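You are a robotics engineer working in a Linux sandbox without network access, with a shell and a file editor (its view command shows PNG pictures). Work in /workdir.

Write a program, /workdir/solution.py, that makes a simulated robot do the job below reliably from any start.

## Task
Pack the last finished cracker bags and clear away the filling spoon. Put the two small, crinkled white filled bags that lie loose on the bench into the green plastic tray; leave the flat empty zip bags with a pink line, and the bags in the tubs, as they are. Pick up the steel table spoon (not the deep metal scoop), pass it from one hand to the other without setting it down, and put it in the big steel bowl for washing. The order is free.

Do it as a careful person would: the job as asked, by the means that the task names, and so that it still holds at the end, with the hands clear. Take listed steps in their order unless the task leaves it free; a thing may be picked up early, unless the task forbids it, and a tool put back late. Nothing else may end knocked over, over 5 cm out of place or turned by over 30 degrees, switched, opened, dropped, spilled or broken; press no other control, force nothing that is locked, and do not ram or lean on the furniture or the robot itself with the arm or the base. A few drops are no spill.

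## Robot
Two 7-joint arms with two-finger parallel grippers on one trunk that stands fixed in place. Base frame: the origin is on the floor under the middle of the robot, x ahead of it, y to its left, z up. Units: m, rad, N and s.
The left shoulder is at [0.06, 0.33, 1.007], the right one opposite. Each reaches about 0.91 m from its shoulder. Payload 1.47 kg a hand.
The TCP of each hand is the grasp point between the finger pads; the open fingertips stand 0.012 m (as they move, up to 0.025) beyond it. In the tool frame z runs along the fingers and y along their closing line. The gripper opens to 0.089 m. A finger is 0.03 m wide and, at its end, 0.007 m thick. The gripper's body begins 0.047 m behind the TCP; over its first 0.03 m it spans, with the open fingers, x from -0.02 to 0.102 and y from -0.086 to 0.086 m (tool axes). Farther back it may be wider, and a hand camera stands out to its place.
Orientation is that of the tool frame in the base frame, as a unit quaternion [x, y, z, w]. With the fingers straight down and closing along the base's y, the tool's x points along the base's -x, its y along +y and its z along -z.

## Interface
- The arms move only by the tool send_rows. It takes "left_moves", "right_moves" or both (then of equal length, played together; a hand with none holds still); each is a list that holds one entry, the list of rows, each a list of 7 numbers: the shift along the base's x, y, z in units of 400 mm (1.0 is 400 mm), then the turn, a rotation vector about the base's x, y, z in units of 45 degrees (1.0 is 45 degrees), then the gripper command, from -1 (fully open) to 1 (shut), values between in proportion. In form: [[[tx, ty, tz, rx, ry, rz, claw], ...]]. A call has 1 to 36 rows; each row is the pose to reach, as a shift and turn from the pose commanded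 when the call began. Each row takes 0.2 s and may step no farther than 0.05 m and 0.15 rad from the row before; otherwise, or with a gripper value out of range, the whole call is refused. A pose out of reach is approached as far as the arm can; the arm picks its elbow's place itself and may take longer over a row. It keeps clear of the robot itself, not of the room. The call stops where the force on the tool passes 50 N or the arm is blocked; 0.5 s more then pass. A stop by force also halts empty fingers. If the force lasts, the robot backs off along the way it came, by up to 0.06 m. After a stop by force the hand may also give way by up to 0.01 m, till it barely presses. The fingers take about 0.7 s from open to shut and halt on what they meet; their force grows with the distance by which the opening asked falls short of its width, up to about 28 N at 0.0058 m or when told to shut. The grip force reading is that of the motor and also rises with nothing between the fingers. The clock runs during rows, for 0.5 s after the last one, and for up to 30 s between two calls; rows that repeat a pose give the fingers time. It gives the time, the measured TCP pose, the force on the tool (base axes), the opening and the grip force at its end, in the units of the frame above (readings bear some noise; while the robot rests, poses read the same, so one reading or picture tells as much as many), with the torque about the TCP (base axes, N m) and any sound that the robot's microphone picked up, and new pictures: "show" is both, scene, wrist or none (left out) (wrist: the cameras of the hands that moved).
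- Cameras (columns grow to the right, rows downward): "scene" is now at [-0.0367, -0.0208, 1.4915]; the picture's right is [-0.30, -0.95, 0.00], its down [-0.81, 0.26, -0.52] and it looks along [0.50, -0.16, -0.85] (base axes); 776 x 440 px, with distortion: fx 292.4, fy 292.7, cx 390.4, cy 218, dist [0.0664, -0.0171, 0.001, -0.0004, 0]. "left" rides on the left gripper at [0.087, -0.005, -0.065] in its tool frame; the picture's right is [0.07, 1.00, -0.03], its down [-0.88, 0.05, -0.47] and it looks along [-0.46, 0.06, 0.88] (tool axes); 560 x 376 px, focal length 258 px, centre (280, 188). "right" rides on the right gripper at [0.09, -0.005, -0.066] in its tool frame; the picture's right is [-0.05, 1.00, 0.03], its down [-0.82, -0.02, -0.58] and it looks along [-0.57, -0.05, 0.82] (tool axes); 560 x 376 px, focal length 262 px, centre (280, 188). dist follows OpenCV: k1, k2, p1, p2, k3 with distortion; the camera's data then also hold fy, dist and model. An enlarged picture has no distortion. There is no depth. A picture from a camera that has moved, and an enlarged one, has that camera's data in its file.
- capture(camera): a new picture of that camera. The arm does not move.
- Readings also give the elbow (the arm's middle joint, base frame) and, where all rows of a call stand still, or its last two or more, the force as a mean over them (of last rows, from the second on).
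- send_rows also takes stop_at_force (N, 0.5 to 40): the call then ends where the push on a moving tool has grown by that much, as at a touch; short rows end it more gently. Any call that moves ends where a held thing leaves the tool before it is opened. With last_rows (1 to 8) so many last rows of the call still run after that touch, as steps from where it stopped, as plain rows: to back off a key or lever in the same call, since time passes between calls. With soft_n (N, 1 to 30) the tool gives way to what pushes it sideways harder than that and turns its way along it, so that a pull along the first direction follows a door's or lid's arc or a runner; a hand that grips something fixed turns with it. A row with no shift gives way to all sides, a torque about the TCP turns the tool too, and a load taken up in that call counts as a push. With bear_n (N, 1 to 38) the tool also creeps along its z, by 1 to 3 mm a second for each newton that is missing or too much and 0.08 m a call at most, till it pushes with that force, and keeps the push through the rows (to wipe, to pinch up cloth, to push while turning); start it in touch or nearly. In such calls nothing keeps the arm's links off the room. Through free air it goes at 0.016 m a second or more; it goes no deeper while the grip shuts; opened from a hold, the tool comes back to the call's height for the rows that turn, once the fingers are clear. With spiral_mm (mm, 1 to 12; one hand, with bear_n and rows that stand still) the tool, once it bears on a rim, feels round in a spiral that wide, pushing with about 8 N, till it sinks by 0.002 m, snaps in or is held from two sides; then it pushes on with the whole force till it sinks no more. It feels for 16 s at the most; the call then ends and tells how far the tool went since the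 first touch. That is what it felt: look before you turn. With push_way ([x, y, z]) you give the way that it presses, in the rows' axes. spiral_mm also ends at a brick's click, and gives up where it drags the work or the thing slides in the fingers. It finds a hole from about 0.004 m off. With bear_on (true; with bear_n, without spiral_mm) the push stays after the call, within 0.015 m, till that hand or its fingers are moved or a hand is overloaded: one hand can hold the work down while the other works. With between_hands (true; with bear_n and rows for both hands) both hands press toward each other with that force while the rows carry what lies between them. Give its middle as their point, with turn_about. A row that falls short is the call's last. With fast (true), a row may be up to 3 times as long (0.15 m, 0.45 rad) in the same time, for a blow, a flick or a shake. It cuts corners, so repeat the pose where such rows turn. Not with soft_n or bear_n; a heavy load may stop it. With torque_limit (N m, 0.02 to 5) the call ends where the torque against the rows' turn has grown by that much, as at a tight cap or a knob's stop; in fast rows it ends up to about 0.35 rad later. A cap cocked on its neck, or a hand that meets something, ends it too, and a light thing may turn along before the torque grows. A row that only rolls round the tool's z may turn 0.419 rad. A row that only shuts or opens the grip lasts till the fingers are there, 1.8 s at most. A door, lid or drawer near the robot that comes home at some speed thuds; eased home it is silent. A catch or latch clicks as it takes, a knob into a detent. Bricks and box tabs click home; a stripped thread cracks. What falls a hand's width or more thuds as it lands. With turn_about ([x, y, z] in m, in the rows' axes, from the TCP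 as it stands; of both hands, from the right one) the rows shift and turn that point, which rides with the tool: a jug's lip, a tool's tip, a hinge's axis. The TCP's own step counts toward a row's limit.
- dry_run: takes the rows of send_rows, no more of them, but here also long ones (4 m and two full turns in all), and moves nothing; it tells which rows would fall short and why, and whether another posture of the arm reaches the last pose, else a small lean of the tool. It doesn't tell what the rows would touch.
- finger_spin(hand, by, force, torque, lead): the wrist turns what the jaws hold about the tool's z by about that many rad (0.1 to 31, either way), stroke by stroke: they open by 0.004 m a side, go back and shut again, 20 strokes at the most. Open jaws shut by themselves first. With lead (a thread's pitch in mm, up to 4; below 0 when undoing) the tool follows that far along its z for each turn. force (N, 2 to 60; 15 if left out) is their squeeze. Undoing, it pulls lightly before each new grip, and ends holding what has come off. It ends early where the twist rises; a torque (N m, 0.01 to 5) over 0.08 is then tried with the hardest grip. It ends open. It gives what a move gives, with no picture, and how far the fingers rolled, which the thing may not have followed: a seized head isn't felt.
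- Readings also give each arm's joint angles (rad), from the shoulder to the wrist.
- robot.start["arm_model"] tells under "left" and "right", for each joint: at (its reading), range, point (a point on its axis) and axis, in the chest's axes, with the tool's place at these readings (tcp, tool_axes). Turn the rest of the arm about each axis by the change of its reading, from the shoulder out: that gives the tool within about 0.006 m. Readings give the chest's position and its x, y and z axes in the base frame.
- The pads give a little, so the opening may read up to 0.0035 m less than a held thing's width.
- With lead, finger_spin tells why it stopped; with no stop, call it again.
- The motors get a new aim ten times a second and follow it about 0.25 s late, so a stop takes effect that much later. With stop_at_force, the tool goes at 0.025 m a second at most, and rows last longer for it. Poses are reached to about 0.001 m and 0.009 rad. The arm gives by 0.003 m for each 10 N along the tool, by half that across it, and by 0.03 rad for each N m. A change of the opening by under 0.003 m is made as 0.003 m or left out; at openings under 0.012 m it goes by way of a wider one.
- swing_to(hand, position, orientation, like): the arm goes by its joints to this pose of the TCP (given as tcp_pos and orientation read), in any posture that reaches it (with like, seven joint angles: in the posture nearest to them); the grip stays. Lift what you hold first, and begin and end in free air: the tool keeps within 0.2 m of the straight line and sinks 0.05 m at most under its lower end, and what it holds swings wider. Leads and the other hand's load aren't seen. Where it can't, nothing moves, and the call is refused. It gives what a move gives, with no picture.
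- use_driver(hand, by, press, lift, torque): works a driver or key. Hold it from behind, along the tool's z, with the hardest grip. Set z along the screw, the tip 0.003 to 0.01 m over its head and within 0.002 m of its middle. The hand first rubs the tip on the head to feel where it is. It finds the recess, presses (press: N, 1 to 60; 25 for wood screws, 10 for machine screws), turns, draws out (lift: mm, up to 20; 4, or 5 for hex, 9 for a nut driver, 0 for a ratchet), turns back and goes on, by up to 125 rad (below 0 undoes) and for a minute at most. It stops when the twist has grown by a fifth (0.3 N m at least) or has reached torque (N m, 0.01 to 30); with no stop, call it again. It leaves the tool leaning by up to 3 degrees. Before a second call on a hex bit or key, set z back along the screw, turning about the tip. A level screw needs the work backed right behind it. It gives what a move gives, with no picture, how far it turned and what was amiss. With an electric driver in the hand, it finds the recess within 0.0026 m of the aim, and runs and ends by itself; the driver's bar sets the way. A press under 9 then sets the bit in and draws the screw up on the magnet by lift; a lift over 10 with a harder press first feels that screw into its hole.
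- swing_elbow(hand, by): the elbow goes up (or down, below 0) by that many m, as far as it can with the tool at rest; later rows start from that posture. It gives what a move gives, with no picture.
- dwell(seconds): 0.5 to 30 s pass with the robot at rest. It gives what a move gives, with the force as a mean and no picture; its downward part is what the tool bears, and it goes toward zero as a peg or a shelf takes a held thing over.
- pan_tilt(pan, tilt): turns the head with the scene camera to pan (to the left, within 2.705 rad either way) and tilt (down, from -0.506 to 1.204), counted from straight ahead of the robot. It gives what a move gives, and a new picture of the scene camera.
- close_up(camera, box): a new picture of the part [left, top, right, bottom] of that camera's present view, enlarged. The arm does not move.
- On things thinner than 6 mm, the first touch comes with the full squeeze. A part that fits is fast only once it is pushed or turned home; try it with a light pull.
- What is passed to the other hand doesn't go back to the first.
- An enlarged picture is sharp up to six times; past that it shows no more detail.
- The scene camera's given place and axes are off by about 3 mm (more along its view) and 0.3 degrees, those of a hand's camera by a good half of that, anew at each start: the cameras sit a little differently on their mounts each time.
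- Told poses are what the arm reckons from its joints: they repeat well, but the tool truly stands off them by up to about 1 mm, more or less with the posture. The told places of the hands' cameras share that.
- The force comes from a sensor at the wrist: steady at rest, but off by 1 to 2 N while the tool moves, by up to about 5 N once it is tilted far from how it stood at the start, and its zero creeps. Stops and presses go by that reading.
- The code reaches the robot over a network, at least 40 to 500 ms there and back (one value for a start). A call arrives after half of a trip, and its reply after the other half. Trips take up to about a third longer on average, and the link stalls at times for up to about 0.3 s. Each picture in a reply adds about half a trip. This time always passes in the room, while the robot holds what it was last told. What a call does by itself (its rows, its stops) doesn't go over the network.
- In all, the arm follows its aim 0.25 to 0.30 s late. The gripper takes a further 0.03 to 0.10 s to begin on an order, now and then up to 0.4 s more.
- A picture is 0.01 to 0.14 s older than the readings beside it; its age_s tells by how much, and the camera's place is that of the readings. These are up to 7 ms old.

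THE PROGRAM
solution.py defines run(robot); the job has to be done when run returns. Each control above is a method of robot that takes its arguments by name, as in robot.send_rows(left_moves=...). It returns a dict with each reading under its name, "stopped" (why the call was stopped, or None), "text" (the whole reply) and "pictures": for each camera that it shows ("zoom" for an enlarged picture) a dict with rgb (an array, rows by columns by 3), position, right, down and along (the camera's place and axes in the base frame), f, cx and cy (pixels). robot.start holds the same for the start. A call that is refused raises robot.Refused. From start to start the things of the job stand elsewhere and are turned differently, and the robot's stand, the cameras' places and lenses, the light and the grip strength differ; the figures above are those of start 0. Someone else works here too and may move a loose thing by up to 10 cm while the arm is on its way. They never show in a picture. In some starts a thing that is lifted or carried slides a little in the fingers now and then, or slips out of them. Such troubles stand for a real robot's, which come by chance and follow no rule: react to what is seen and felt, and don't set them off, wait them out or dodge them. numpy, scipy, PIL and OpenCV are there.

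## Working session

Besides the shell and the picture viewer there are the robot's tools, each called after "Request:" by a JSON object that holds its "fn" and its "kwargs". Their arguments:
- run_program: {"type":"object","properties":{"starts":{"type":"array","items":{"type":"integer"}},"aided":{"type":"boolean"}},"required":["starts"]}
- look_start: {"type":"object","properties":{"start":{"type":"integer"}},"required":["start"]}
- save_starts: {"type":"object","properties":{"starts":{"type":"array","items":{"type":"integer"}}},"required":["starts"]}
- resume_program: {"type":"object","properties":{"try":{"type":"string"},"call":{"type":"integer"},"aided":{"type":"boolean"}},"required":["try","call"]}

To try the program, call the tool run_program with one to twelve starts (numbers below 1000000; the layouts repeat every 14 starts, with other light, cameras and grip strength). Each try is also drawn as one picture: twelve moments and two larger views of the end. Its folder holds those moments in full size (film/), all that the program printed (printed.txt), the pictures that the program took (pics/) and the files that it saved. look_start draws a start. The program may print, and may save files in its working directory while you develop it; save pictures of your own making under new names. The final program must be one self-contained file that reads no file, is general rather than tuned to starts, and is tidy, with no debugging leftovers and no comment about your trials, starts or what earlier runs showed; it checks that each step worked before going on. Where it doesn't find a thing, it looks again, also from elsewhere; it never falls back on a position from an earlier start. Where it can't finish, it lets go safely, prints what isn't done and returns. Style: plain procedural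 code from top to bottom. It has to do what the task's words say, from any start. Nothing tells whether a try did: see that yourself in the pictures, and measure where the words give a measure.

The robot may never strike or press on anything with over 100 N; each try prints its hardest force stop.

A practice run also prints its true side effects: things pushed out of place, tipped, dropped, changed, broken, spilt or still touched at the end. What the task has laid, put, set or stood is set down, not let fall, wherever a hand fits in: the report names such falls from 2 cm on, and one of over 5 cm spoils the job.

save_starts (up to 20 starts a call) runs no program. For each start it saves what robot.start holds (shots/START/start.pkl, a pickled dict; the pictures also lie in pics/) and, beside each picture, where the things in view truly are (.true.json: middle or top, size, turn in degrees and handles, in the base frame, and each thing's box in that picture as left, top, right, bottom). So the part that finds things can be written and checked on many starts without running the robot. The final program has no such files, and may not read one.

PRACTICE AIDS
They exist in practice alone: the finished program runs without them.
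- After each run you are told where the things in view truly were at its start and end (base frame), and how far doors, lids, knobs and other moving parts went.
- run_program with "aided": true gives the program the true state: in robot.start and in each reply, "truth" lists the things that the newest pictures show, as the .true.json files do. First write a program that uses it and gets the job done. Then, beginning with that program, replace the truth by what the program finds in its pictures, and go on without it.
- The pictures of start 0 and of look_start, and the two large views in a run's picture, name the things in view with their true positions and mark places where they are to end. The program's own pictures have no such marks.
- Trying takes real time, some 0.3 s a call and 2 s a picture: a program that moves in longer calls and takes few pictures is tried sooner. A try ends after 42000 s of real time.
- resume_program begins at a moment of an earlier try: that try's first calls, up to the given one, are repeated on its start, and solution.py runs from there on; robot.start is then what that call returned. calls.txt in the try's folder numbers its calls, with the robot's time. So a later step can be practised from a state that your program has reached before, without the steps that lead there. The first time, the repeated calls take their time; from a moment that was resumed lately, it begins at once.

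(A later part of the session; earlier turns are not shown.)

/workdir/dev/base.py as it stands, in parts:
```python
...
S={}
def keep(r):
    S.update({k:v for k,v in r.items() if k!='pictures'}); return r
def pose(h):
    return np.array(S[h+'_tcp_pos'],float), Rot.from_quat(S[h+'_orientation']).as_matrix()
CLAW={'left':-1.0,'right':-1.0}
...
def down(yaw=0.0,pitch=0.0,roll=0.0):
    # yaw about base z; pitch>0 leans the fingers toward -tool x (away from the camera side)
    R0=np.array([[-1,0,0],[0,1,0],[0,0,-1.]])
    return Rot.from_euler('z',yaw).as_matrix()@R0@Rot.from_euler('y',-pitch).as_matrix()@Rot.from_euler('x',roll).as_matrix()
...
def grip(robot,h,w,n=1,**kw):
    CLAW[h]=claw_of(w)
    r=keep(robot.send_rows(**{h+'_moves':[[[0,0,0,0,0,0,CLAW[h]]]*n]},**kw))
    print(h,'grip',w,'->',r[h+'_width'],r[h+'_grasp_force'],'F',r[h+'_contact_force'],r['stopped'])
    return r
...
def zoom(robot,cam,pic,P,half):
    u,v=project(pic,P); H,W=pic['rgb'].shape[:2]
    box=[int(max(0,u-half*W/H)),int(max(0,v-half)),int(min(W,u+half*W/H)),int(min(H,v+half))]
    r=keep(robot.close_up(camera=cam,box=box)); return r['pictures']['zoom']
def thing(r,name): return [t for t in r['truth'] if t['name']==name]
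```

```bash
cd /workdir/runs/003_start0; ls . pics film; grep -v '^left_\|^chest\|^head' printed.txt | cut -c1-420 | head -70; cat calls.txt | head -20 | cut -c1-200
```

```text
.:
calls.txt
film
film.png
pics
printed.txt
solution.py

film:
00_0s.png
01_6s.png
02_11s.png
03_17s.png
04_23s.png
05_23s.png
06_34s.png
07_38s.png
08_40s.png
09_47s.png
10_52s.png
11_52s.png

pics:
000_left.json
000_left.png
000_right.json
000_right.png
000_scene.json
000_scene.png
001_zoom.json
001_zoom.png
002_zoom.json
002_zoom.png
003_zoom.json
003_zoom.png
006_right.json
006_right.png
007_right.json
007_right.png
028_scene.json
028_scene.png
029_zoom.json
029_zoom.png
032_right.json
032_right.png
032_scene.json
032_scene.png
033_right.json
033_right.png
041_right.json
041_right.png
041_scene.json
041_scene.png
043_scene.json
043_scene.png
044_zoom.json
044_zoom.png
045_right.json
045_right.png
049_right.json
049_right.png
<class 'list'> ['fresh cracker bag', 'green tray', 'fresh cracker bag', 'spoon', 'mixing bowl', 'mixed cracker bag', 'mixed cracker bag', 'mixed cracker bag', 'mixed cracker bag', 'mixed cracker bag', 'steel mixing bowl', 'mixed cracker bag', 'mixed cracker bag', 'mixed cracker bag', 'mixed cracker bag', 'mixed cracker bag']
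{'position': array([-0.0367, -0.0208,  1.4915]), 'right': array([-0.3038, -0.9527,  0.    ]), 'down': array([-0.811 ,  0.2586, -0.5248]), 'along': array([ 0.5   , -0.1594, -0.8512]), 'f': 1299.2, 'cx': 538.0, 'cy': 296.3, 'age_s': 0.056, 'rgb': (443, 776, 3)}
4.44 times; it has an f, cx and cy of its own
right hand would fall short: row 1 (row 1: the arm is stretched; short by 0.158 m and 0.0 rad; no clear posture reaches the last pose from here)
{'stopped': None, 'text': 'every row is in reach', 'every row is in reach': '', 'truth': [{'name': 'fresh cracker bag', 'centre': [0.439, -0.039, 0.733], 'size': [0.062, 0.092, 0.02], 'yaw': 15.0, 'tilt': 0, 'foot_top_z': [0.723, 0.743]}, {'name': 'green tray', 'top': [0.894, -0.175, 0.727], 'size': [0.317, 0.217], 'yaw': -1.0}, {'name': 'fresh cracker bag', 'centre': [0.545, -0.049, 0.733], 'size': [0.062, 0.092, 0.
right move [ 0.4  -0.1   0.95] err [ 0.0002 -0.0002 -0.0007] 0.004 stop None F [0.1, -0.2, 0.3] w 0.0889 q [1.124, -0.197, -0.504, 2.278, -0.11, 1.045, -2.457]
right move [ 0.4  -0.1   0.85] err [0.0006 0.0003 0.0003] 0.007 stop None F [0.2, 0.2, 0.3] w 0.0889 q [1.114, -0.017, -0.518, 2.428, -0.016, 0.724, -2.534]
right grip 0.089 -> 0.0889 0.0 F [-0.1, 0.1, 0.2] None
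right move [ 0.34 -0.1   0.76] err [-0.0007  0.     -0.0006] 0.004 stop None F [0.1, 0.4, -0.2] w 0.0889 q [1.131, 0.117, -0.422, 2.641, 0.133, 0.4, -2.552]
right move [ 0.34 -0.1   0.72] err [0.0005 0.     0.0153] 0.003 stop stopped in row 4 (right hand): the force on the tool changed by as much as was asked; the commanded pose now lies on the row's line, as far along as the tool got F [-0.1, -0.2, -0.1] w 0.0889 q [1.152, 0.216, -0.414, 2.628, 0.267, 0.325, -2.649]
time: 8.3
right_tcp_pos: [0.3405, -0.1, 0.7353]
right_orientation: [-0.001, 1.0, -0.001, 0.001]
right_contact_force: [-0.1, -0.2, -0.1]
right_ft_torque: [0.03, -0.02, 0.0]
right_width: 0.0889
right_grasp_force: 0.3
right_joint angles: [1.152, 0.216, -0.414, 2.628, 0.267, 0.325, -2.649]
right_elbow: [0.124, -0.2381, 1.283]
right joints allow a turn about the tool's z of: [6.283, -0.524]
stopped in row 4 (right hand): the force on the tool changed by as much as was asked; the commanded pose now lies on the row's line, as far along as the tool got
right move [ 0.34 -0.1   0.78] err [-0.0003  0.0001  0.0007] 0.004 stop None F [-0.3, 0.1, -0.3] w 0.0889 q [1.199, 0.037, -0.504, 2.641, 0.033, 0.466, -2.478]
right grip 0.06 -> 0.0601 0.0 F [-0.4, -0.2, 0.1] None
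right move [ 0.34 -0.1   0.76] err [-0.0003 -0.0003 -0.0004] 0.008 stop None F [-0.3, 0.0, -0.1] w 0.0601 q [1.182, 0.12, -0.473, 2.637, 0.152, 0.407, -2.567]
right move [ 0.34 -0.1   0.72] err [-0.0003 -0.0004  0.0241] 0.002 stop stopped in row 3 (right hand): the force on the tool changed by as much as was asked; the commanded pose now lies on the row's line, as far along as the tool got F [-0.1, -0.7, 1.4] w 0.0601 q [1.161, 0.18, -0.433, 2.637, 0.218, 0.349, -2.613]
time: 13.1
right_tcp_pos: [0.3397, -0.1004, 0.7441]
right_orientation: [0.0, 1.0, 0.0, 0.001]
right_contact_force: [-0.1, -0.7, 1.4]
right_ft_torque: [0.04, 0.02, 0.01]
right_width: 0.0601
right_grasp_force: 0.1
right_joint angles: [1.161, 0.18, -0.433, 2.637, 0.218, 0.349, -2.613]
right_elbow: [0.1201, -0.248, 1.287]
right joints allow a turn about the tool's z of: [6.283, -0.524]
stopped in row 3 (right hand): the force on the tool changed by as much as was asked; the commanded pose now lies on the row's line, as far along as the tool got
right move [ 0.34 -0.1   0.78] err [-0.0002  0.0007 -0.0001] 0.004 stop None F [-0.4, -0.1, -0.1] w 0.0601 q [1.192, 0.042, -0.496, 2.641, 0.04, 0.463, -2.482]
right grip 0.03 -> 0.03 0.1 F [-0.1, 0.1, 0.1] None
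right move [ 0.34 -0.1   0.76] err [ 0.0005 -0.0002 -0.0003] 0.007 stop None F [-0.2, 0.1, 0.3] w 0.03 q [1.171, 0.122, -0.464, 2.635, 0.154, 0.405, -2.573]
right move [ 0.34 -0.1   0.72] err [ 0.0004 -0.0006  0.028 ] 0.006 stop stopped in row 2 (right hand): the force on the tool changed by as much as was asked; the commanded pose now lies on the row's line, as far along as the tool got F [-0.1, -0.1, 0.9] w 0.03 q [1.154, 0.166, -0.433, 2.635, 0.208, 0.367, -2.611]
time: 17.4
right_tcp_pos: [0.3404, -0.1006, 0.748]
right_orientation: [0.0, 1.0, 0.001, -0.003]
right_contact_force: [-0.1, -0.1, 0.9]
right_ft_torque: [-0.06, -0.07, -0.01]
right_width: 0.03
right_grasp_force: 0.3
right_joint angles: [1.154, 0.166, -0.433, 2.635, 0.208, 0.367, -2.611]
right_elbow: [0.1191, -0.252, 1.2881]
right joints allow a turn about the tool's z of: [6.283, -0.524]
stopped in row 2 (right hand): the force on the tool changed by as much as was asked; the commanded pose now lies on the row's line, as far along as the tool got
right move [ 0.34 -0.1   0.78] err [-0.0003  0.0004  0.0001] 0.006 stop None F [0.4, 0.3, 0.1] w 0.03 q [1.183, 0.038, -0.487, 2.642, 0.035, 0.461, -2.477]
right grip 0.0 -> 0.0 22.5 F [-0.2, 0.0, 0.2] None
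right move [ 0.34 -0.1   0.76] err [ 0.0003 -0.0001  0.0001] 0.007 stop None F [0.2, 0.4, 0.5] w 0.0 q [1.173, 0.119, -0.461, 2.637, 0.119, 0.403, -2.536]
right move [ 0.34 -0.1   0.72] err [ 0.     -0.0006  0.0274] 0.007 stop stopped in row 3 (right hand): the force on the tool changed by as much as was asked; the commanded pose now lies on the row's line, as far along as the tool got F [0.3, -0.3, 1.0] w 0.0 q [1.15, 0.168, -0.428, 2.635, 0.18, 0.363, -2.581]
time: 21.9
right_tcp_pos: [0.34, -0.1006, 0.7474]
right_orientation: [0.001, 1.0, -0.003, 0.001]
right_contact_force: [0.3, -0.3, 1.0]
right_ft_torque: [0.0, 0.0, 0.0]
right_width: 0.0
right_grasp_force: 22.5
right_joint angles: [1.15, 0.168, -0.428, 2.635, 0.18, 0.363, -2.581]
right_elbow: [0.119, -0.251, 1.2881]
right joints allow a turn about the tool's z of: [6.283, -0.524]
stopped in row 3 (right hand): the force on the tool changed by as much as was asked; the commanded pose now lies on the row's line, as far along as the tool got
right move [ 0.34 -0.1   0.78] err [-0.0002  0.0003  0.0001] 0.007 stop None F [-0.2, -0.2, 0.1] w 0.0 q [1.161, 0.04, -0.466, 2.639, 0.054, 0.466, -2.496]
right grip 0.089 -> 0.0889 0.0 F [-0.1, 0.0, -0.1] None
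right move [ 0.4  -0.12  0.85] err [-0.0003  0.0004  0.    ] 0.004 stop None F [-0.2, 0.0, 0.1] w 0.0889 q [1.075, -0.056, -0.52, 2.466, -0.047, 0.724, -2.55]
right move [ 0.439 -0.039  0.833] err [-0.0004 -0.0002 -0.0005] 0.004 stop None F [-0.6, -0.3, 0.2] w 0.0889 q [1.182, 0.255, -0.541, 2.183, 0.199, 0.75, -1.323]
1 0.1 s close_up
2 0.3 s close_up
3 0.5 s close_up
4 0.7 s dry_run
5 0.8 s dry_run
6 2.6 s send_rows
7 3.9 s send_rows
8 4.8 s send_rows
9 6.3 s send_rows
10 8.3 s send_rows
11 9.3 s send_rows
12 10.6 s send_rows
13 11.5 s send_rows
14 13.1 s send_rows
15 14.0 s send_rows
16 15.0 s send_rows
17 15.9 s send_rows
18 17.4 s send_rows
19 18.2 s send_rows
20 19.5 s send_rows
```

View /workdir/runs/003_start0/film.png

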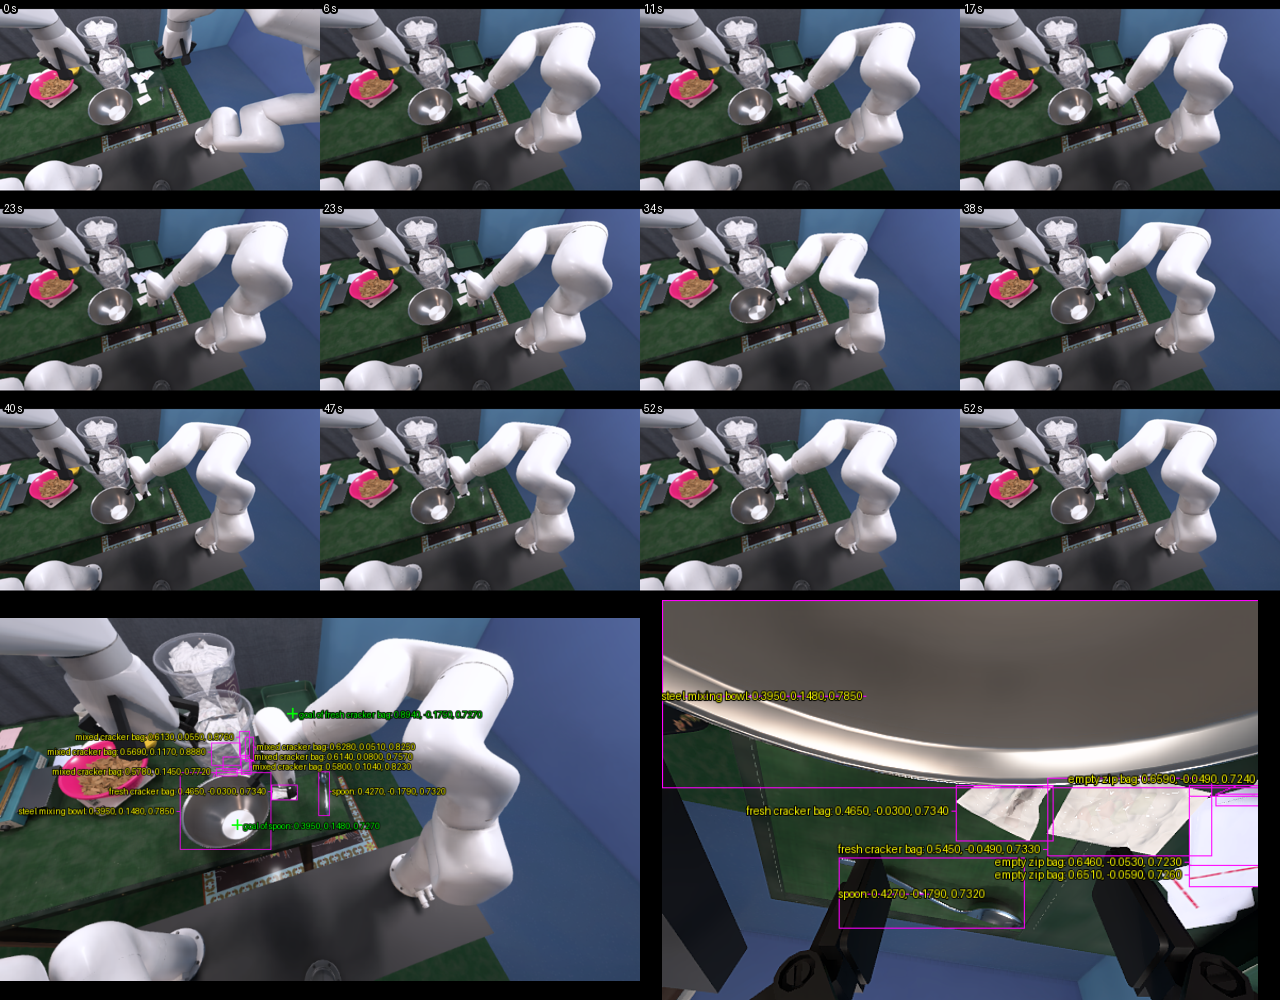

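```bash
cd /workdir; cat > mont.py <<'E'
import sys
from PIL import Image, ImageDraw
out=sys.argv[1]; cols=int(sys.argv[2]); w=int(sys.argv[3]); fs=sys.argv[4:]
ims=[Image.open(f).convert('RGB') for f in fs]
ims=[i.resize((w,int(i.height*w/i.width)),Image.LANCZOS) for i in ims]
h=min(max(i.height for i in ims),int(w*0.75)); rows=(len(ims)+cols-1)//cols
M=Image.new('RGB',(cols*w,rows*h))
for k,(i,f) in enumerate(zip(ims,fs)):
    if i.height>h: i=i.resize((int(i.width*h/i.height),h))
    M.paste(i,((k%cols)*w,(k//cols)*h)); ImageDraw.Draw(M).text(((k%cols)*w+3,(k//cols)*h+3),'/'.join(f.split('/')[-3:]).replace('pics/','')[-34:],fill=(255,255,0))
M.save(out)
E
cd runs/003_start0/pics; python3 /workdir/mont.py /tmp/m.png 3 560 001_zoom.png 002_zoom.png 003_zoom.png 006_right.png 007_right.png 033_right.png 041_right.png 044_zoom.png 045_right.png
```

```text
(no output)
```

View /tmp/m.png

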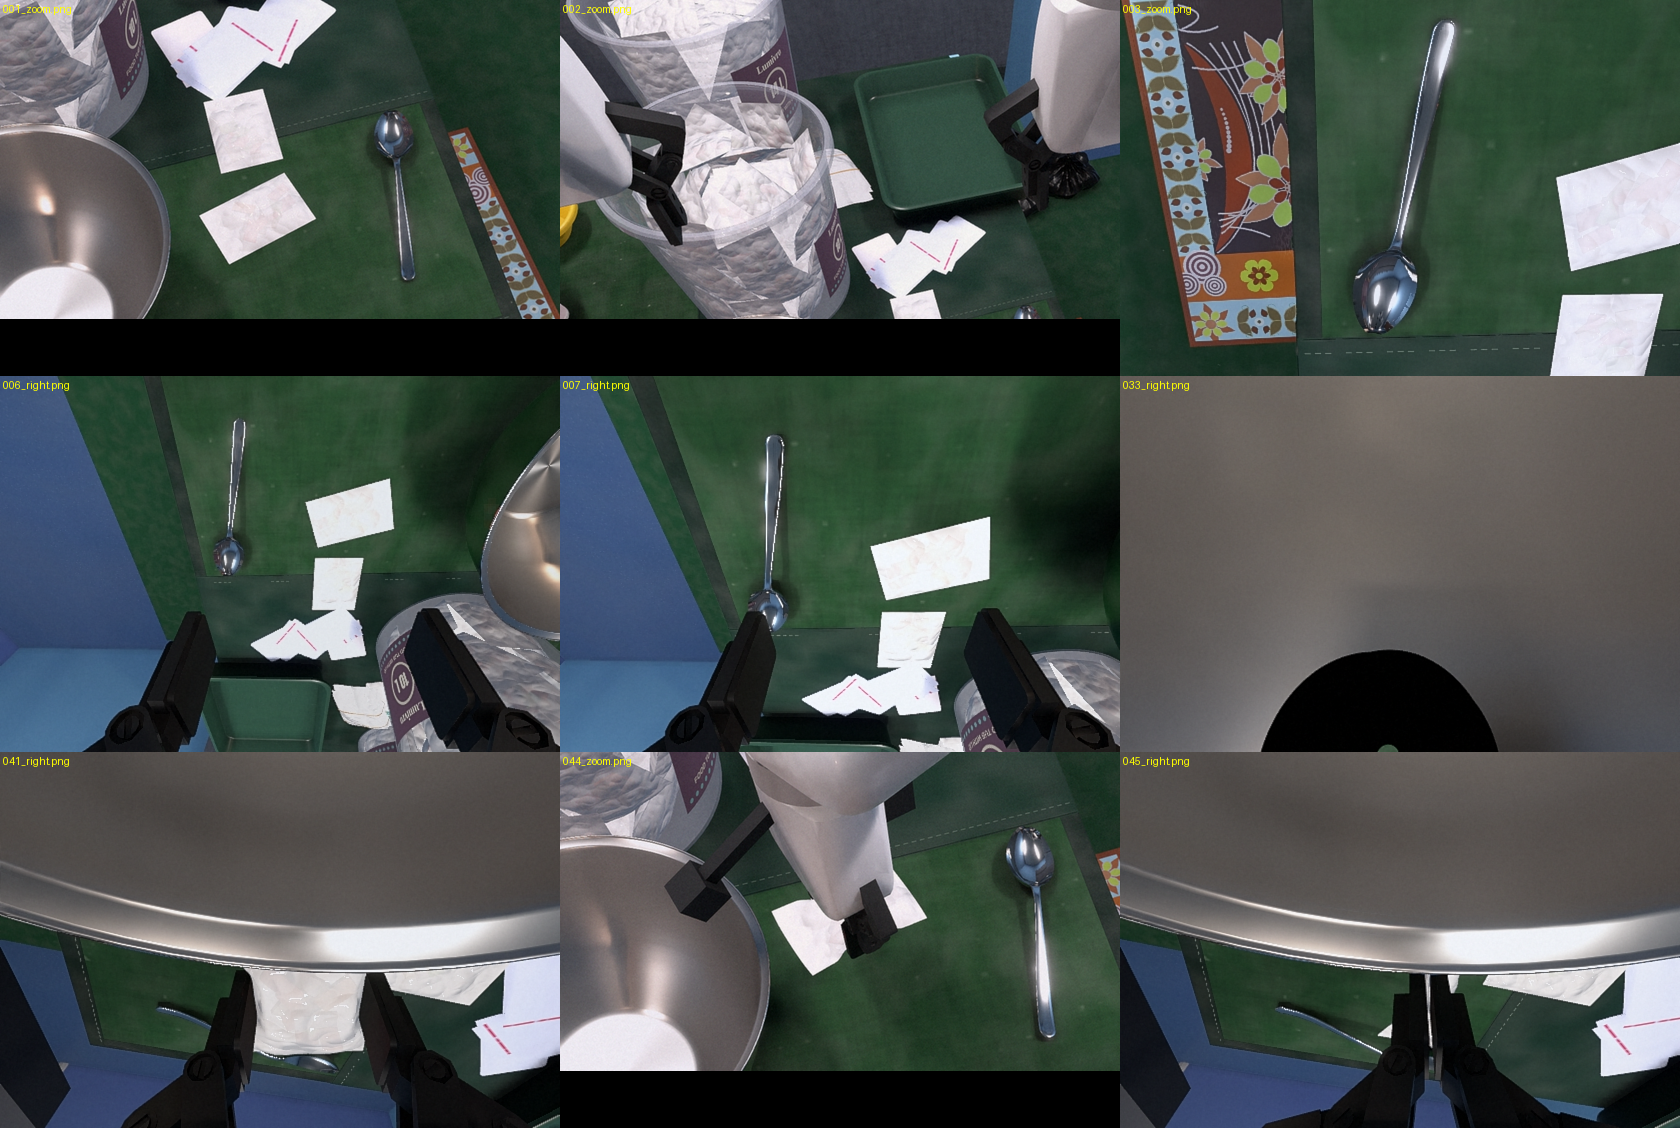

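```bash
cd /workdir/dev; cat > kin.py <<'E'
import numpy as np
from scipy.spatial.transform import Rotation as Rot
def load_arm(start,hand):
    m=start['arm_model'][hand]; c=np.array(start['chest position'])
    return dict(at=np.array(m['at']),lim=np.array(m['range']),point=np.array(m['point'])+c,axis=np.array(m['axis'])/np.linalg.norm(m['axis'],axis=1)[:,None],tcp=np.array(m['tcp'])+c,tool=Rot.from_matrix(np.array(m['tool_axes']).T).as_matrix())
def forward(arm,q):
    q=np.atleast_2d(q); n=len(q); R=np.tile(np.eye(3),(n,1,1)); t=np.zeros((n,3)); pts=[];axs=[]
    for j in range(7):
        a,p=arm['axis'][j],arm['point'][j]
        pts.append(R@p+t); axs.append(R@a)
        K=np.cross(np.eye(3),a); d=(q[:,j]-arm['at'][j])[:,None,None]
        R=R@(np.eye(3)+np.sin(d)*K+(1-np.cos(d))*(K@K)); t=pts[-1]-R@p
    return R@arm['tcp']+t,R@arm['tool'],np.stack(pts,1),np.stack(axs,1)
def inverse(arm,q,p,R,its=30):
    q=np.array(np.broadcast_to(q,(len(p),7)))
    for i in range(its+1):
        tp,tR,pts,axs=forward(arm,q)
        e=np.concatenate([p-tp,0.25*Rot.from_matrix(R@tR.transpose(0,2,1)).as_rotvec()],1)
        if i==its: break
        J=np.concatenate([np.cross(axs,tp[:,None]-pts),0.25*axs],2)
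        dq=(J@np.linalg.solve(J.transpose(0,2,1)@J+4e-4*np.eye(6),e[...,None]))[...,0]
        dq/=np.maximum(1,np.abs(dq).max(1,keepdims=True)/0.4)
        q=q+dq; q[:,6]=(q[:,6]+np.pi)%(2*np.pi)-np.pi
        q[:,:6]=np.clip(q[:,:6],arm['lim'][:6,0],arm['lim'][:6,1])
    return q,np.linalg.norm(e,axis=1)
E
cat > t1.py <<'E'
import pickle,numpy as np
from kin import *
from base import down
st=pickle.load(open('../shots/0/start.pkl','rb'))
arm=load_arm(st,'right')
print(forward(arm,[[1.152,0.216,-0.414,2.628,0.267,0.325,-2.649],[1.159,0.297,-0.515,2.197,0.232,0.696,-1.351]])[0])
for z in [0.74,0.80,0.9,1.0,1.1]:
  out=[]
  for lean in [0,15,30,45,60,75,90]:
    rs=np.arange(0.5,0.98,0.005)
    p=np.array([[0.06+r,-0.33,z] for r in rs]); R=np.tile(down(0,np.radians(lean)),(len(p),1,1))
    q,e=inverse(arm,[0,0.5,0,1.5,0,1.2,3.1],p,R,200)
    out.append((lean,round(float(rs[e<0.001].max()),3)))
  print(z,out)
E
python3 t1.py
```

```text
[[ 0.341039   -0.09950196  0.73592722]
 [ 0.43965786 -0.03985061  0.81308953]]
0.74 [(0, 0.725), (15, 0.785), (30, 0.83), (45, 0.86), (60, 0.865), (75, 0.845), (90, 0.795)]
0.8 [(0, 0.72), (15, 0.785), (30, 0.835), (45, 0.87), (60, 0.88), (75, 0.87), (90, 0.835)]
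0.9 [(0, 0.71), (15, 0.775), (30, 0.835), (45, 0.875), (60, 0.895), (75, 0.895), (90, 0.89)]
1.0 [(0, 0.68), (15, 0.75), (30, 0.815), (45, 0.865), (60, 0.895), (75, 0.905), (90, 0.89)]
1.1 [(0, 0.63), (15, 0.705), (30, 0.78), (45, 0.84), (60, 0.88), (75, 0.9), (90, 0.895)]
```

```bash
cd /workdir/dev; cat > mv.py <<'E'
ARM={}
def sweep(p0,R0,p1,R1,way=0,step=0.035):
    D=Rot.from_matrix(R0.T@R1); x,y,z,w=D.as_quat(canonical=True); tw=2*np.arctan2(z,w)
    sw=(D*Rot.from_rotvec([0,0,-tw])).as_rotvec(); tw+=way*2*np.pi
    n=max(1,int(np.ceil(max(np.linalg.norm(p1-p0)/step,np.hypot(np.linalg.norm(sw),tw)/0.13))))
    t=np.arange(1,n+1)[:,None]/n
    return p0+t*(p1-p0),R0@(Rot.from_rotvec(t*sw)*Rot.from_rotvec(t*[0,0,tw])).as_matrix()
def track(h,q,P,RR):
    worst=0;q=np.array([q]);q7=q[0,6];top=0
    for p,R in zip(P,RR):
        q2,e=inverse(ARM[h],q,p[None],R[None],5); q7+=(q2[0,6]-q[0,6]+np.pi)%(2*np.pi)-np.pi; q=q2; worst=max(worst,e[0]); top=max(top,abs(q7))
    return q[0],worst,top
def go(robot,h,p,R,step=0.035,**kw):
    p=np.array(p,float); p0,R0=pose(h); q=S[h+'_joint angles']
    opts=[]
    for way in (0,1,-1):
        P,RR=sweep(p0,R0,p,R,way,step); qe,e,top=track(h,q,P,RR); opts.append((max(top,3.0)+e*10+abs(way)*1e-3,way,qe,e,top,P,RR))
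    _,way,qe,e,top,P,RR=min(opts,key=lambda o:o[0])
    for i in range(0,len(P),36):
        p0,R0=pose(h)
        rows=[[*map(float,(a-p0)/0.4),*map(float,Rot.from_matrix(b@R0.T).as_rotvec()/(np.pi/4)),CLAW[h]] for a,b in zip(P[i:i+36],RR[i:i+36])]
        r=keep(robot.send_rows(**{h+'_moves':[rows]},**kw))
        if r['stopped']: break
    pe,Re=pose(h)
    print(h,'go',np.round(p,3),'way',way,'ik',round(e,4),round(top,2),'err',np.round(pe-p,4),round(np.linalg.norm(Rot.from_matrix(Re@R.T).as_rotvec()),3),'stop',(r['stopped'] or '')[:70],'F',r[h+'_contact_force'],'w',r[h+'_width'],'\n      q',r[h+'_joint angles'],'pred',np.round(qe,2))
    return r
def frame(x,z):
    z=np.array(z,float);z/=np.linalg.norm(z);x=np.array(x,float);x-=z*(x@z);x/=np.linalg.norm(x); return np.stack([x,np.cross(z,x),z],1)
def snap(robot,P,half=40):
    r=keep(robot.capture(camera='scene')); zoom(robot,'scene',r['pictures']['scene'],P,half); print('   spoon',thing(S,'spoon'))
E
cat > e2.py <<'E'
def run(robot):
    st=keep(robot.start)
    for h in ('left','right'): ARM[h]=load_arm(st,h)
    sp=thing(st,'spoon')[0]; c=np.array(sp['centre']); a=np.radians(sp['yaw']); d=np.array([np.cos(a),np.sin(a),0]); zb=sp['foot_top_z'][0]
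    go(robot,'left',[0.36,0.25,1.15],down(0))
    R=frame(d,[0,0,-1]); g=c+0.010*d; g[2]=zb+0.027
    go(robot,'right',[*g[:2],0.95],R,show='wrist')
    grip(robot,'right',0.035)
    go(robot,'right',g+[0,0,0.05],R,show='wrist')
    go(robot,'right',g,R,step=0.015,show='wrist')
    grip(robot,'right',0.0,n=3,show='wrist')
    go(robot,'right',g+[0,0,0.05],R,step=0.015,show='wrist'); print(thing(S,'spoon'))
    H=np.array([0.36,-0.05,1.0])
    go(robot,'right',[0.38,-0.1,0.95],R)
    up=np.array([0,0,1.]); Y=np.array([0,1.,0])
    go(robot,'right',H,frame(up,Y),show='wrist'); snap(robot,H)
    grip(robot,'left',0.05)
    T=H-0.065*up+0.012*Y
    go(robot,'left',[0.36,0.15,1.1],frame(up,-Y))
    go(robot,'left',T+0.08*Y,frame(up,-Y),show='wrist'); snap(robot,H)
    go(robot,'left',T,frame(up,-Y),step=0.015,show='wrist'); snap(robot,H)
    grip(robot,'left',0.0,n=3,show='wrist'); print(S['right_contact_force'],S['right_width'])
    grip(robot,'right',0.05,n=3); print(S['left_contact_force'],S['left_width'])
    go(robot,'right',H-0.1*Y,frame(up,Y),show='wrist'); snap(robot,H)
    go(robot,'right',[0.36,-0.3,1.1],down(-1.5))
    go(robot,'left',[0.39,0.162,1.05],frame(up,-Y))
    R=frame([1,0,0],[0,0,-1])
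    go(robot,'left',[0.39-0.05,0.162,0.95],R,show='wrist'); snap(robot,[0.39,0.162,0.9],60)
    r=go(robot,'left',[0.39-0.05,0.162,0.85],R,show='wrist')
    r=go(robot,'left',[0.39-0.05,0.162,0.76],R,step=0.01,stop_at_force=2,show='wrist'); snap(robot,[0.39,0.162,0.8],60)
    grip(robot,'left',0.035,n=3,show='wrist')
    go(robot,'left',[0.39-0.05,0.162,1.0],R,show='wrist'); snap(robot,[0.39,0.162,0.8],60)
E
cat base.py kin.py mv.py e2.py > ../solution.py
```

```text
(no output)
```

Request:
{"fn": "run_program", "kwargs": {"starts": [0], "aided": true}}

```text
start 0: the program ran to its end; ended at 61 s after 37 calls; force stops 0; side effects: none; picture: runs/004_start0/film.png
truly, at the start (base frame, m): fresh cracker bag middle [0.439, -0.039, 0.733], turned 15.0 degrees; green tray top [0.894, -0.175, 0.727], turned -1.0 degrees; fresh cracker bag middle [0.545, -0.049, 0.733], turned -91.0 degrees; spoon middle [0.428, -0.177, 0.732], turned -13.0 degrees; mixing bowl top [0.393, 0.162, 0.727], turned -13.0 degrees; mixed cracker bag middle [0.589, 0.184, 0.911], turned -111.0 degrees; mixed cracker bag middle [0.569, 0.117, 0.888], turned -78.0 degrees; mixed cracker bag middle [0.626, 0.124, 0.911], turned -92.0 degrees; mixed cracker bag middle [0.627, 0.092, 0.92], turned 153.0 degrees; mixed cracker bag middle [0.632, 0.182, 0.917], turned -172.0 degrees; steel mixing bowl middle [0.393, 0.162, 0.785], turned -13.0 degrees; mixed cracker bag middle [0.581, 0.177, 0.854], turned -124.0 degrees; mixed cracker bag middle [0.598, 0.153, 0.863], turned -80.0 degrees; mixed cracker bag middle [0.636, 0.129, 0.892], turned 151.0 degrees; mixed cracker bag middle [0.613, 0.055, 0.876], turned -41.0 degrees; mixed cracker bag middle [0.659,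 0.226, 0.89], turned -168.0 degrees
truly, at the end (base frame, m): fresh cracker bag middle [0.439, -0.039, 0.733], turned 15.0 degrees; green tray top [0.894, -0.175, 0.727], turned -1.0 degrees; fresh cracker bag middle [0.545, -0.049, 0.733], turned -91.0 degrees; spoon middle [0.388, 0.16, 0.769], turned 2.0 degrees; mixing bowl top [0.391, 0.162, 0.727], turned -12.0 degrees; steel mixing bowl middle [0.391, 0.162, 0.785], turned -12.0 degrees; mixed cracker bag middle [0.569, 0.117, 0.888], turned -78.0 degrees; mixed cracker bag middle [0.589, 0.184, 0.911], turned -111.0 degrees; mixed cracker bag middle [0.581, 0.177, 0.854], turned -124.0 degrees; mixed cracker bag middle [0.598, 0.153, 0.863], turned -80.0 degrees; mixed cracker bag middle [0.626, 0.124, 0.911], turned -92.0 degrees; mixed cracker bag middle [0.627, 0.092, 0.92], turned 153.0 degrees; mixed cracker bag middle [0.632, 0.182, 0.917], turned -172.0 degrees; mixed cracker bag middle [0.58, 0.104, 0.823], turned -85.0 degrees; mixed cracker bag middle [0.636, 0.129, 0.892], turned 151.0 degrees; mixed cracker bag middle [0.613, 0.055, 0.876], turned -41.0 degrees
.0499 0.2 F [-0.5, 0.0, -0.2] None
[0.0, 2.3, 0.9] 0.0137
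right go [ 0.36 -0.15  1.  ] way 0 ik 0.0 2.49 err [-0.0003  0.     -0.0001] 0.004 stop  F [-0.3, 0.3, -0.3] w 0.0499 
      q [1.126, -0.656, -1.316, 2.731, 1.077, 1.148, -2.389] pred [ 1.13 -0.67 -1.32  2.73  1.07  1.14 -2.38]
   spoon [{'name': 'spoon', 'centre': [0.359, -0.03, 0.989], 'size': [0.189, 0.039, 0.018], 'yaw': 163.0, 'tilt': 90, 'foot_top_z': [0.894, 1.083], 'handles': [[0.359, -0.03, 0.962]]}]
right go [ 0.36 -0.3   1.1 ] way 0 ik 0.0 2.26 err [ 0.0004 -0.0009  0.0004] 0.004 stop  F [-0.5, 0.1, -0.1] w 0.0499 
      q [0.424, -0.606, -0.223, 2.183, -0.126, 1.555, -1.401] pred [ 0.41 -0.61 -0.21  2.19 -0.12  1.55 -1.4 ]
left go [0.39  0.162 1.05 ] way 0 ik 0.0 2.81 err [0.0005 0.0002 0.0006] 0.004 stop  F [0.5, 1.9, 0.4] w 0.0137 
      q [1.194, -0.923, -1.286, 2.637, 0.881, 0.977, -2.1] pred [ 1.2  -0.93 -1.29  2.64  0.87  0.98 -2.1 ]
left go [0.34  0.162 0.95 ] way 0 ik 0.0 1.98 err [ 0.0005 -0.0005  0.0002] 0.003 stop  F [-0.1, -0.3, -0.3] w 0.0137 
      q [0.351, -0.483, 0.173, 2.541, 0.091, 1.077, 0.461] pred [ 0.35 -0.48  0.17  2.54  0.09  1.08  0.46]
   spoon [{'name': 'spoon', 'centre': [0.393, 0.161, 0.958], 'size': [0.189, 0.039, 0.018], 'yaw': 0.0, 'tilt': 179, 'foot_top_z': [0.949, 0.967], 'handles': [[0.367, 0.161, 0.959]]}]
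left go [0.34  0.162 0.85 ] way 0 ik 0.0 0.47 err [ 0.0001  0.0001 -0.0011] 0.007 stop  F [-0.3, -0.3, -0.4] w 0.0137 
      q [0.342, -0.291, 0.204, 2.707, 0.091, 0.728, 0.468] pred [ 0.35 -0.3   0.2   2.71  0.09  0.72  0.47]
left go [0.34  0.162 0.76 ] way 0 ik 0.0 0.55 err [-0.0002 -0.0002  0.005 ] 0.003 stop stopped in row 9 (left hand): the force on the tool changed by as much F [-0.1, -0.1, -0.3] w 0.0137 
      q [0.314, -0.007, 0.229, 2.763, 0.0, 0.386, 0.545] pred [ 0.31  0.01  0.22  2.76 -0.01  0.36  0.55]
   spoon [{'name': 'spoon', 'centre': [0.392, 0.161, 0.774], 'size': [0.189, 0.039, 0.018], 'yaw': 0.0, 'tilt': 179, 'foot_top_z': [0.764, 0.784], 'handles': [[0.366, 0.161, 0.774]]}]
left grip 0.035 -> 0.0347 0.1 F [2.6, 0.4, 2.5] None
left go [0.34  0.162 1.   ] way 0 ik 0.0 0.5 err [-0.0013  0.0007 -0.001 ] 0.003 stop  F [0.0, -0.4, -0.3] w 0.0347 
      q [0.332, -0.529, 0.175, 2.431, 0.094, 1.234, 0.452] pred [ 0.33 -0.52  0.18  2.42  0.09  1.23  0.45]
   spoon [{'name': 'spoon', 'centre': [0.388, 0.16, 0.769], 'size': [0.189, 0.039, 0.018], 'yaw': 2.0, 'tilt': 177, 'foot_top_z': [0.757, 0.781], 'handles': [[0.361, 0.16, 0.768]]}]
```

```bash
cd /workdir/runs; d=$(ls -d */ | tail -1); echo $d; cut -c1-260 $d/printed.txt; ls $d/pics/*.png | xargs -n1 basename | tr '\n' ' '
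```

```text
004_start0/
left go [0.36 0.25 1.15] way 0 ik 0.0 2.55 err [-0.0001  0.0002 -0.0002] 0.007 stop  F [-0.2, -0.8, -0.1] w 0.0889 
      q [1.035, -0.625, -0.485, 1.983, -0.274, 1.719, -2.55] pred [ 1.05 -0.63 -0.49  1.98 -0.28  1.72 -2.55]
right go [ 0.438 -0.179  0.95 ] way 1 ik 0.0 2.32 err [0.0005 0.0006 0.0001] 0.004 stop  F [0.1, -0.1, 0.3] w 0.0889 
      q [0.405, -0.188, -0.021, 2.293, -0.009, 1.035, 0.616] pred [ 0.44 -0.19 -0.06  2.29 -0.01  1.04  0.62]
right grip 0.035 -> 0.0347 0.1 F [0.0, -0.4, -0.3] None
right go [ 0.438 -0.179  0.8  ] way 0 ik 0.0 0.61 err [-0.0003 -0.0001 -0.0004] 0.003 stop  F [0.2, -0.1, 0.4] w 0.0347 
      q [0.394, 0.098, -0.014, 2.475, 0.002, 0.571, 0.609] pred [ 0.4   0.1  -0.02  2.47  0.    0.57  0.6 ]
right go [ 0.438 -0.179  0.75 ] way 0 ik 0.0 0.61 err [ 0.0002 -0.0003  0.0006] 0.003 stop  F [-0.1, -0.2, 0.1] w 0.0347 
      q [0.391, 0.241, -0.01, 2.482, 0.005, 0.419, 0.604] pred [ 0.39  0.24 -0.01  2.48  0.01  0.42  0.6 ]
right grip 0.0 -> 0.007 27.8 F [-0.1, 0.2, -0.3] None
right go [ 0.438 -0.179  0.8  ] way 0 ik 0.0 0.61 err [-0.0003 -0.0002 -0.0003] 0.002 stop  F [0.1, -0.3, -0.5] w 0.007 
      q [0.391, 0.098, -0.01, 2.475, 0.002, 0.569, 0.609] pred [ 0.39  0.1  -0.01  2.47  0.    0.57  0.61]
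[{'name': 'spoon', 'centre': [0.427, -0.177, 0.781], 'size': [0.189, 0.039, 0.018], 'yaw': -13.0, 'tilt': 2, 'foot_top_z': [0.771, 0.79], 'handles': [[0.401, -0.171, 0.78]]}]
right go [ 0.38 -0.1   0.95] way 0 ik 0.0 0.83 err [-0.0002  0.0008  0.0004] 0.002 stop  F [0.1, -0.1, -0.5] w 0.007 
      q [0.572, -0.232, 0.051, 2.334, 0.014, 1.038, 0.843] pred [ 0.51 -0.23  0.11  2.34  0.03  1.04  0.83]
right go [ 0.36 -0.05  1.  ] way 0 ik 0.0 2.55 err [ 0.0009  0.     -0.0004] 0.004 stop  F [-0.3, 0.0, -0.8] w 0.007 
      q [1.478, -0.597, -1.272, 2.71, 1.461, 0.962, -2.559] pred [ 1.49 -0.63 -1.28  2.71  1.44  0.93 -2.55]
   spoon [{'name': 'spoon', 'centre': [0.361, -0.032, 0.989], 'size': [0.189, 0.039, 0.018], 'yaw': 158.0, 'tilt': 90, 'foot_top_z': [0.894, 1.083], 'handles': [[0.361, -0.031, 0.962]]}]
left grip 0.05 -> 0.0499 0.0 F [0.2, -0.3, 0.1] None
left go [0.36 0.15 1.1 ] way 0 ik 0.0 2.48 err [0.0001 0.0002 0.0001] 0.006 stop  F [0.1, 2.1, 0.7] w 0.0499 
      q [1.031, -0.993, -1.038, 2.702, 0.927, 0.97, -1.957] pred [ 1.03 -0.99 -1.04  2.7   0.94  0.98 -1.96]
left go [0.36  0.042 0.935] way 0 ik 0.0 2.7 err [0.0002 0.     0.0003] 0.007 stop  F [0.5, 2.5, 0.8] w 0.0499 
      q [1.81, -1.005, -1.634, 2.693, 1.253, 0.602, -2.69] pred [ 1.81 -0.98 -1.63  2.69  1.28  0.62 -2.7 ]
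   spoon [{'name': 'spoon', 'centre': [0.361, -0.032, 0.989], 'size': [0.189, 0.039, 0.018], 'yaw': 142.0, 'tilt': 90, 'foot_top_z': [0.894, 1.083], 'handles': [[0.361, -0.031, 0.962]]}]
left go [ 0.36  -0.038  0.935] way 0 ik 0.0 2.98 err [-0.0008 -0.0003 -0.0002] 0.003 stop  F [0.3, 2.3, 0.9] w 0.0499 
      q [2.15, -1.131, -1.642, 2.552, 1.6, 0.408, -2.986] pred [ 2.15 -1.13 -1.64  2.55  1.6   0.4  -2.98]
   spoon [{'name': 'spoon', 'centre': [0.361, -0.032, 0.989], 'size': [0.189, 0.039, 0.018], 'yaw': 141.0, 'tilt': 90, 'foot_top_z': [0.894, 1.083], 'handles': [[0.361, -0.031, 0.962]]}]
left grip 0.0 -> 0.0137 25.1 F [1.9, 0.2, 0.7] None
[-2.0, 1.7, -0.5] 0.007
right grip 0.05 -> 0.0499 0.2 F [-0.5, 0.0, -0.2] None
[0.0, 2.3, 0.9] 0.0137
right go [ 0.36 -0.15  1.  ] way 0 ik 0.0 2.49 err [-0.0003  0.     -0.0001] 0.004 stop  F [-0.3, 0.3, -0.3] w 0.0499 
      q [1.126, -0.656, -1.316, 2.731, 1.077, 1.148, -2.389] pred [ 1.13 -0.67 -1.32  2.73  1.07  1.14 -2.38]
   spoon [{'name': 'spoon', 'centre': [0.359, -0.03, 0.989], 'size': [0.189, 0.039, 0.018], 'yaw': 163.0, 'tilt': 90, 'foot_top_z': [0.894, 1.083], 'handles': [[0.359, -0.03, 0.962]]}]
right go [ 0.36 -0.3   1.1 ] way 0 ik 0.0 2.26 err [ 0.0004 -0.0009  0.0004] 0.004 stop  F [-0.5, 0.1, -0.1] w 0.0499 
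      q [0.424, -0.606, -0.223, 2.183, -0.126, 1.555, -1.401] pred [ 0.41 -0.61 -0.21  2.19 -0.12  1.55 -1.4 ]
left go [0.39  0.162 1.05 ] way 0 ik 0.0 2.81 err [0.0005 0.0002 0.0006] 0.004 stop  F [0.5, 1.9, 0.4] w 0.0137 
      q [1.194, -0.923, -1.286, 2.637, 0.881, 0.977, -2.1] pred [ 1.2  -0.93 -1.29  2.64  0.87  0.98 -2.1 ]
left go [0.34  0.162 0.95 ] way 0 ik 0.0 1.98 err [ 0.0005 -0.0005  0.0002] 0.003 stop  F [-0.1, -0.3, -0.3] w 0.0137 
      q [0.351, -0.483, 0.173, 2.541, 0.091, 1.077, 0.461] pred [ 0.35 -0.48  0.17  2.54  0.09  1.08  0.46]
   spoon [{'name': 'spoon', 'centre': [0.393, 0.161, 0.958], 'size': [0.189, 0.039, 0.018], 'yaw': 0.0, 'tilt': 179, 'foot_top_z': [0.949, 0.967], 'handles': [[0.367, 0.161, 0.959]]}]
left go [0.34  0.162 0.85 ] way 0 ik 0.0 0.47 err [ 0.0001  0.0001 -0.0011] 0.007 stop  F [-0.3, -0.3, -0.4] w 0.0137 
      q [0.342, -0.291, 0.204, 2.707, 0.091, 0.728, 0.468] pred [ 0.35 -0.3   0.2   2.71  0.09  0.72  0.47]
left go [0.34  0.162 0.76 ] way 0 ik 0.0 0.55 err [-0.0002 -0.0002  0.005 ] 0.003 stop stopped in row 9 (left hand): the force on the tool changed by as much F [-0.1, -0.1, -0.3] w 0.0137 
      q [0.314, -0.007, 0.229, 2.763, 0.0, 0.386, 0.545] pred [ 0.31  0.01  0.22  2.76 -0.01  0.36  0.55]
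   spoon [{'name': 'spoon', 'centre': [0.392, 0.161, 0.774], 'size': [0.189, 0.039, 0.018], 'yaw': 0.0, 'tilt': 179, 'foot_top_z': [0.764, 0.784], 'handles': [[0.366, 0.161, 0.774]]}]
left grip 0.035 -> 0.0347 0.1 F [2.6, 0.4, 2.5] None
left go [0.34  0.162 1.   ] way 0 ik 0.0 0.5 err [-0.0013  0.0007 -0.001 ] 0.003 stop  F [0.0, -0.4, -0.3] w 0.0347 
      q [0.332, -0.529, 0.175, 2.431, 0.094, 1.234, 0.452] pred [ 0.33 -0.52  0.18  2.42  0.09  1.23  0.45]
   spoon [{'name': 'spoon', 'centre': [0.388, 0.16, 0.769], 'size': [0.189, 0.039, 0.018], 'yaw': 2.0, 'tilt': 177, 'foot_top_z': [0.757, 0.781], 'handles': [[0.361, 0.16, 0.768]]}]
000_left.png 000_right.png 000_scene.png 002_right.png 005_right.png 006_right.png 007_right.png 009_right.png 011_right.png 013_scene.png 014_zoom.png 018_left.png 019_scene.png 020_zoom.png 021_left.png 022_scene.png 023_zoom.png 024_left.png 026_right.png 028_scene.png 029_zoom.png 033_left.png 034_scene.png 035_zoom.png 036_left.png 037_left.png 039_scene.png 040_zoom.png 041_left.png 042_left.png 043_scene.png 044_zoom.png 
```

```bash
cd /workdir/runs/004_start0/pics; python3 /workdir/mont.py /tmp/m.png 4 440 002_right.png 005_right.png 007_right.png 011_right.png 013_scene.png 020_zoom.png 018_left.png 021_left.png 023_zoom.png 029_zoom.png 026_right.png 033_left.png 037_left.png 040_zoom.png 042_left.png 044_zoom.png
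```

```text
(no output)
```

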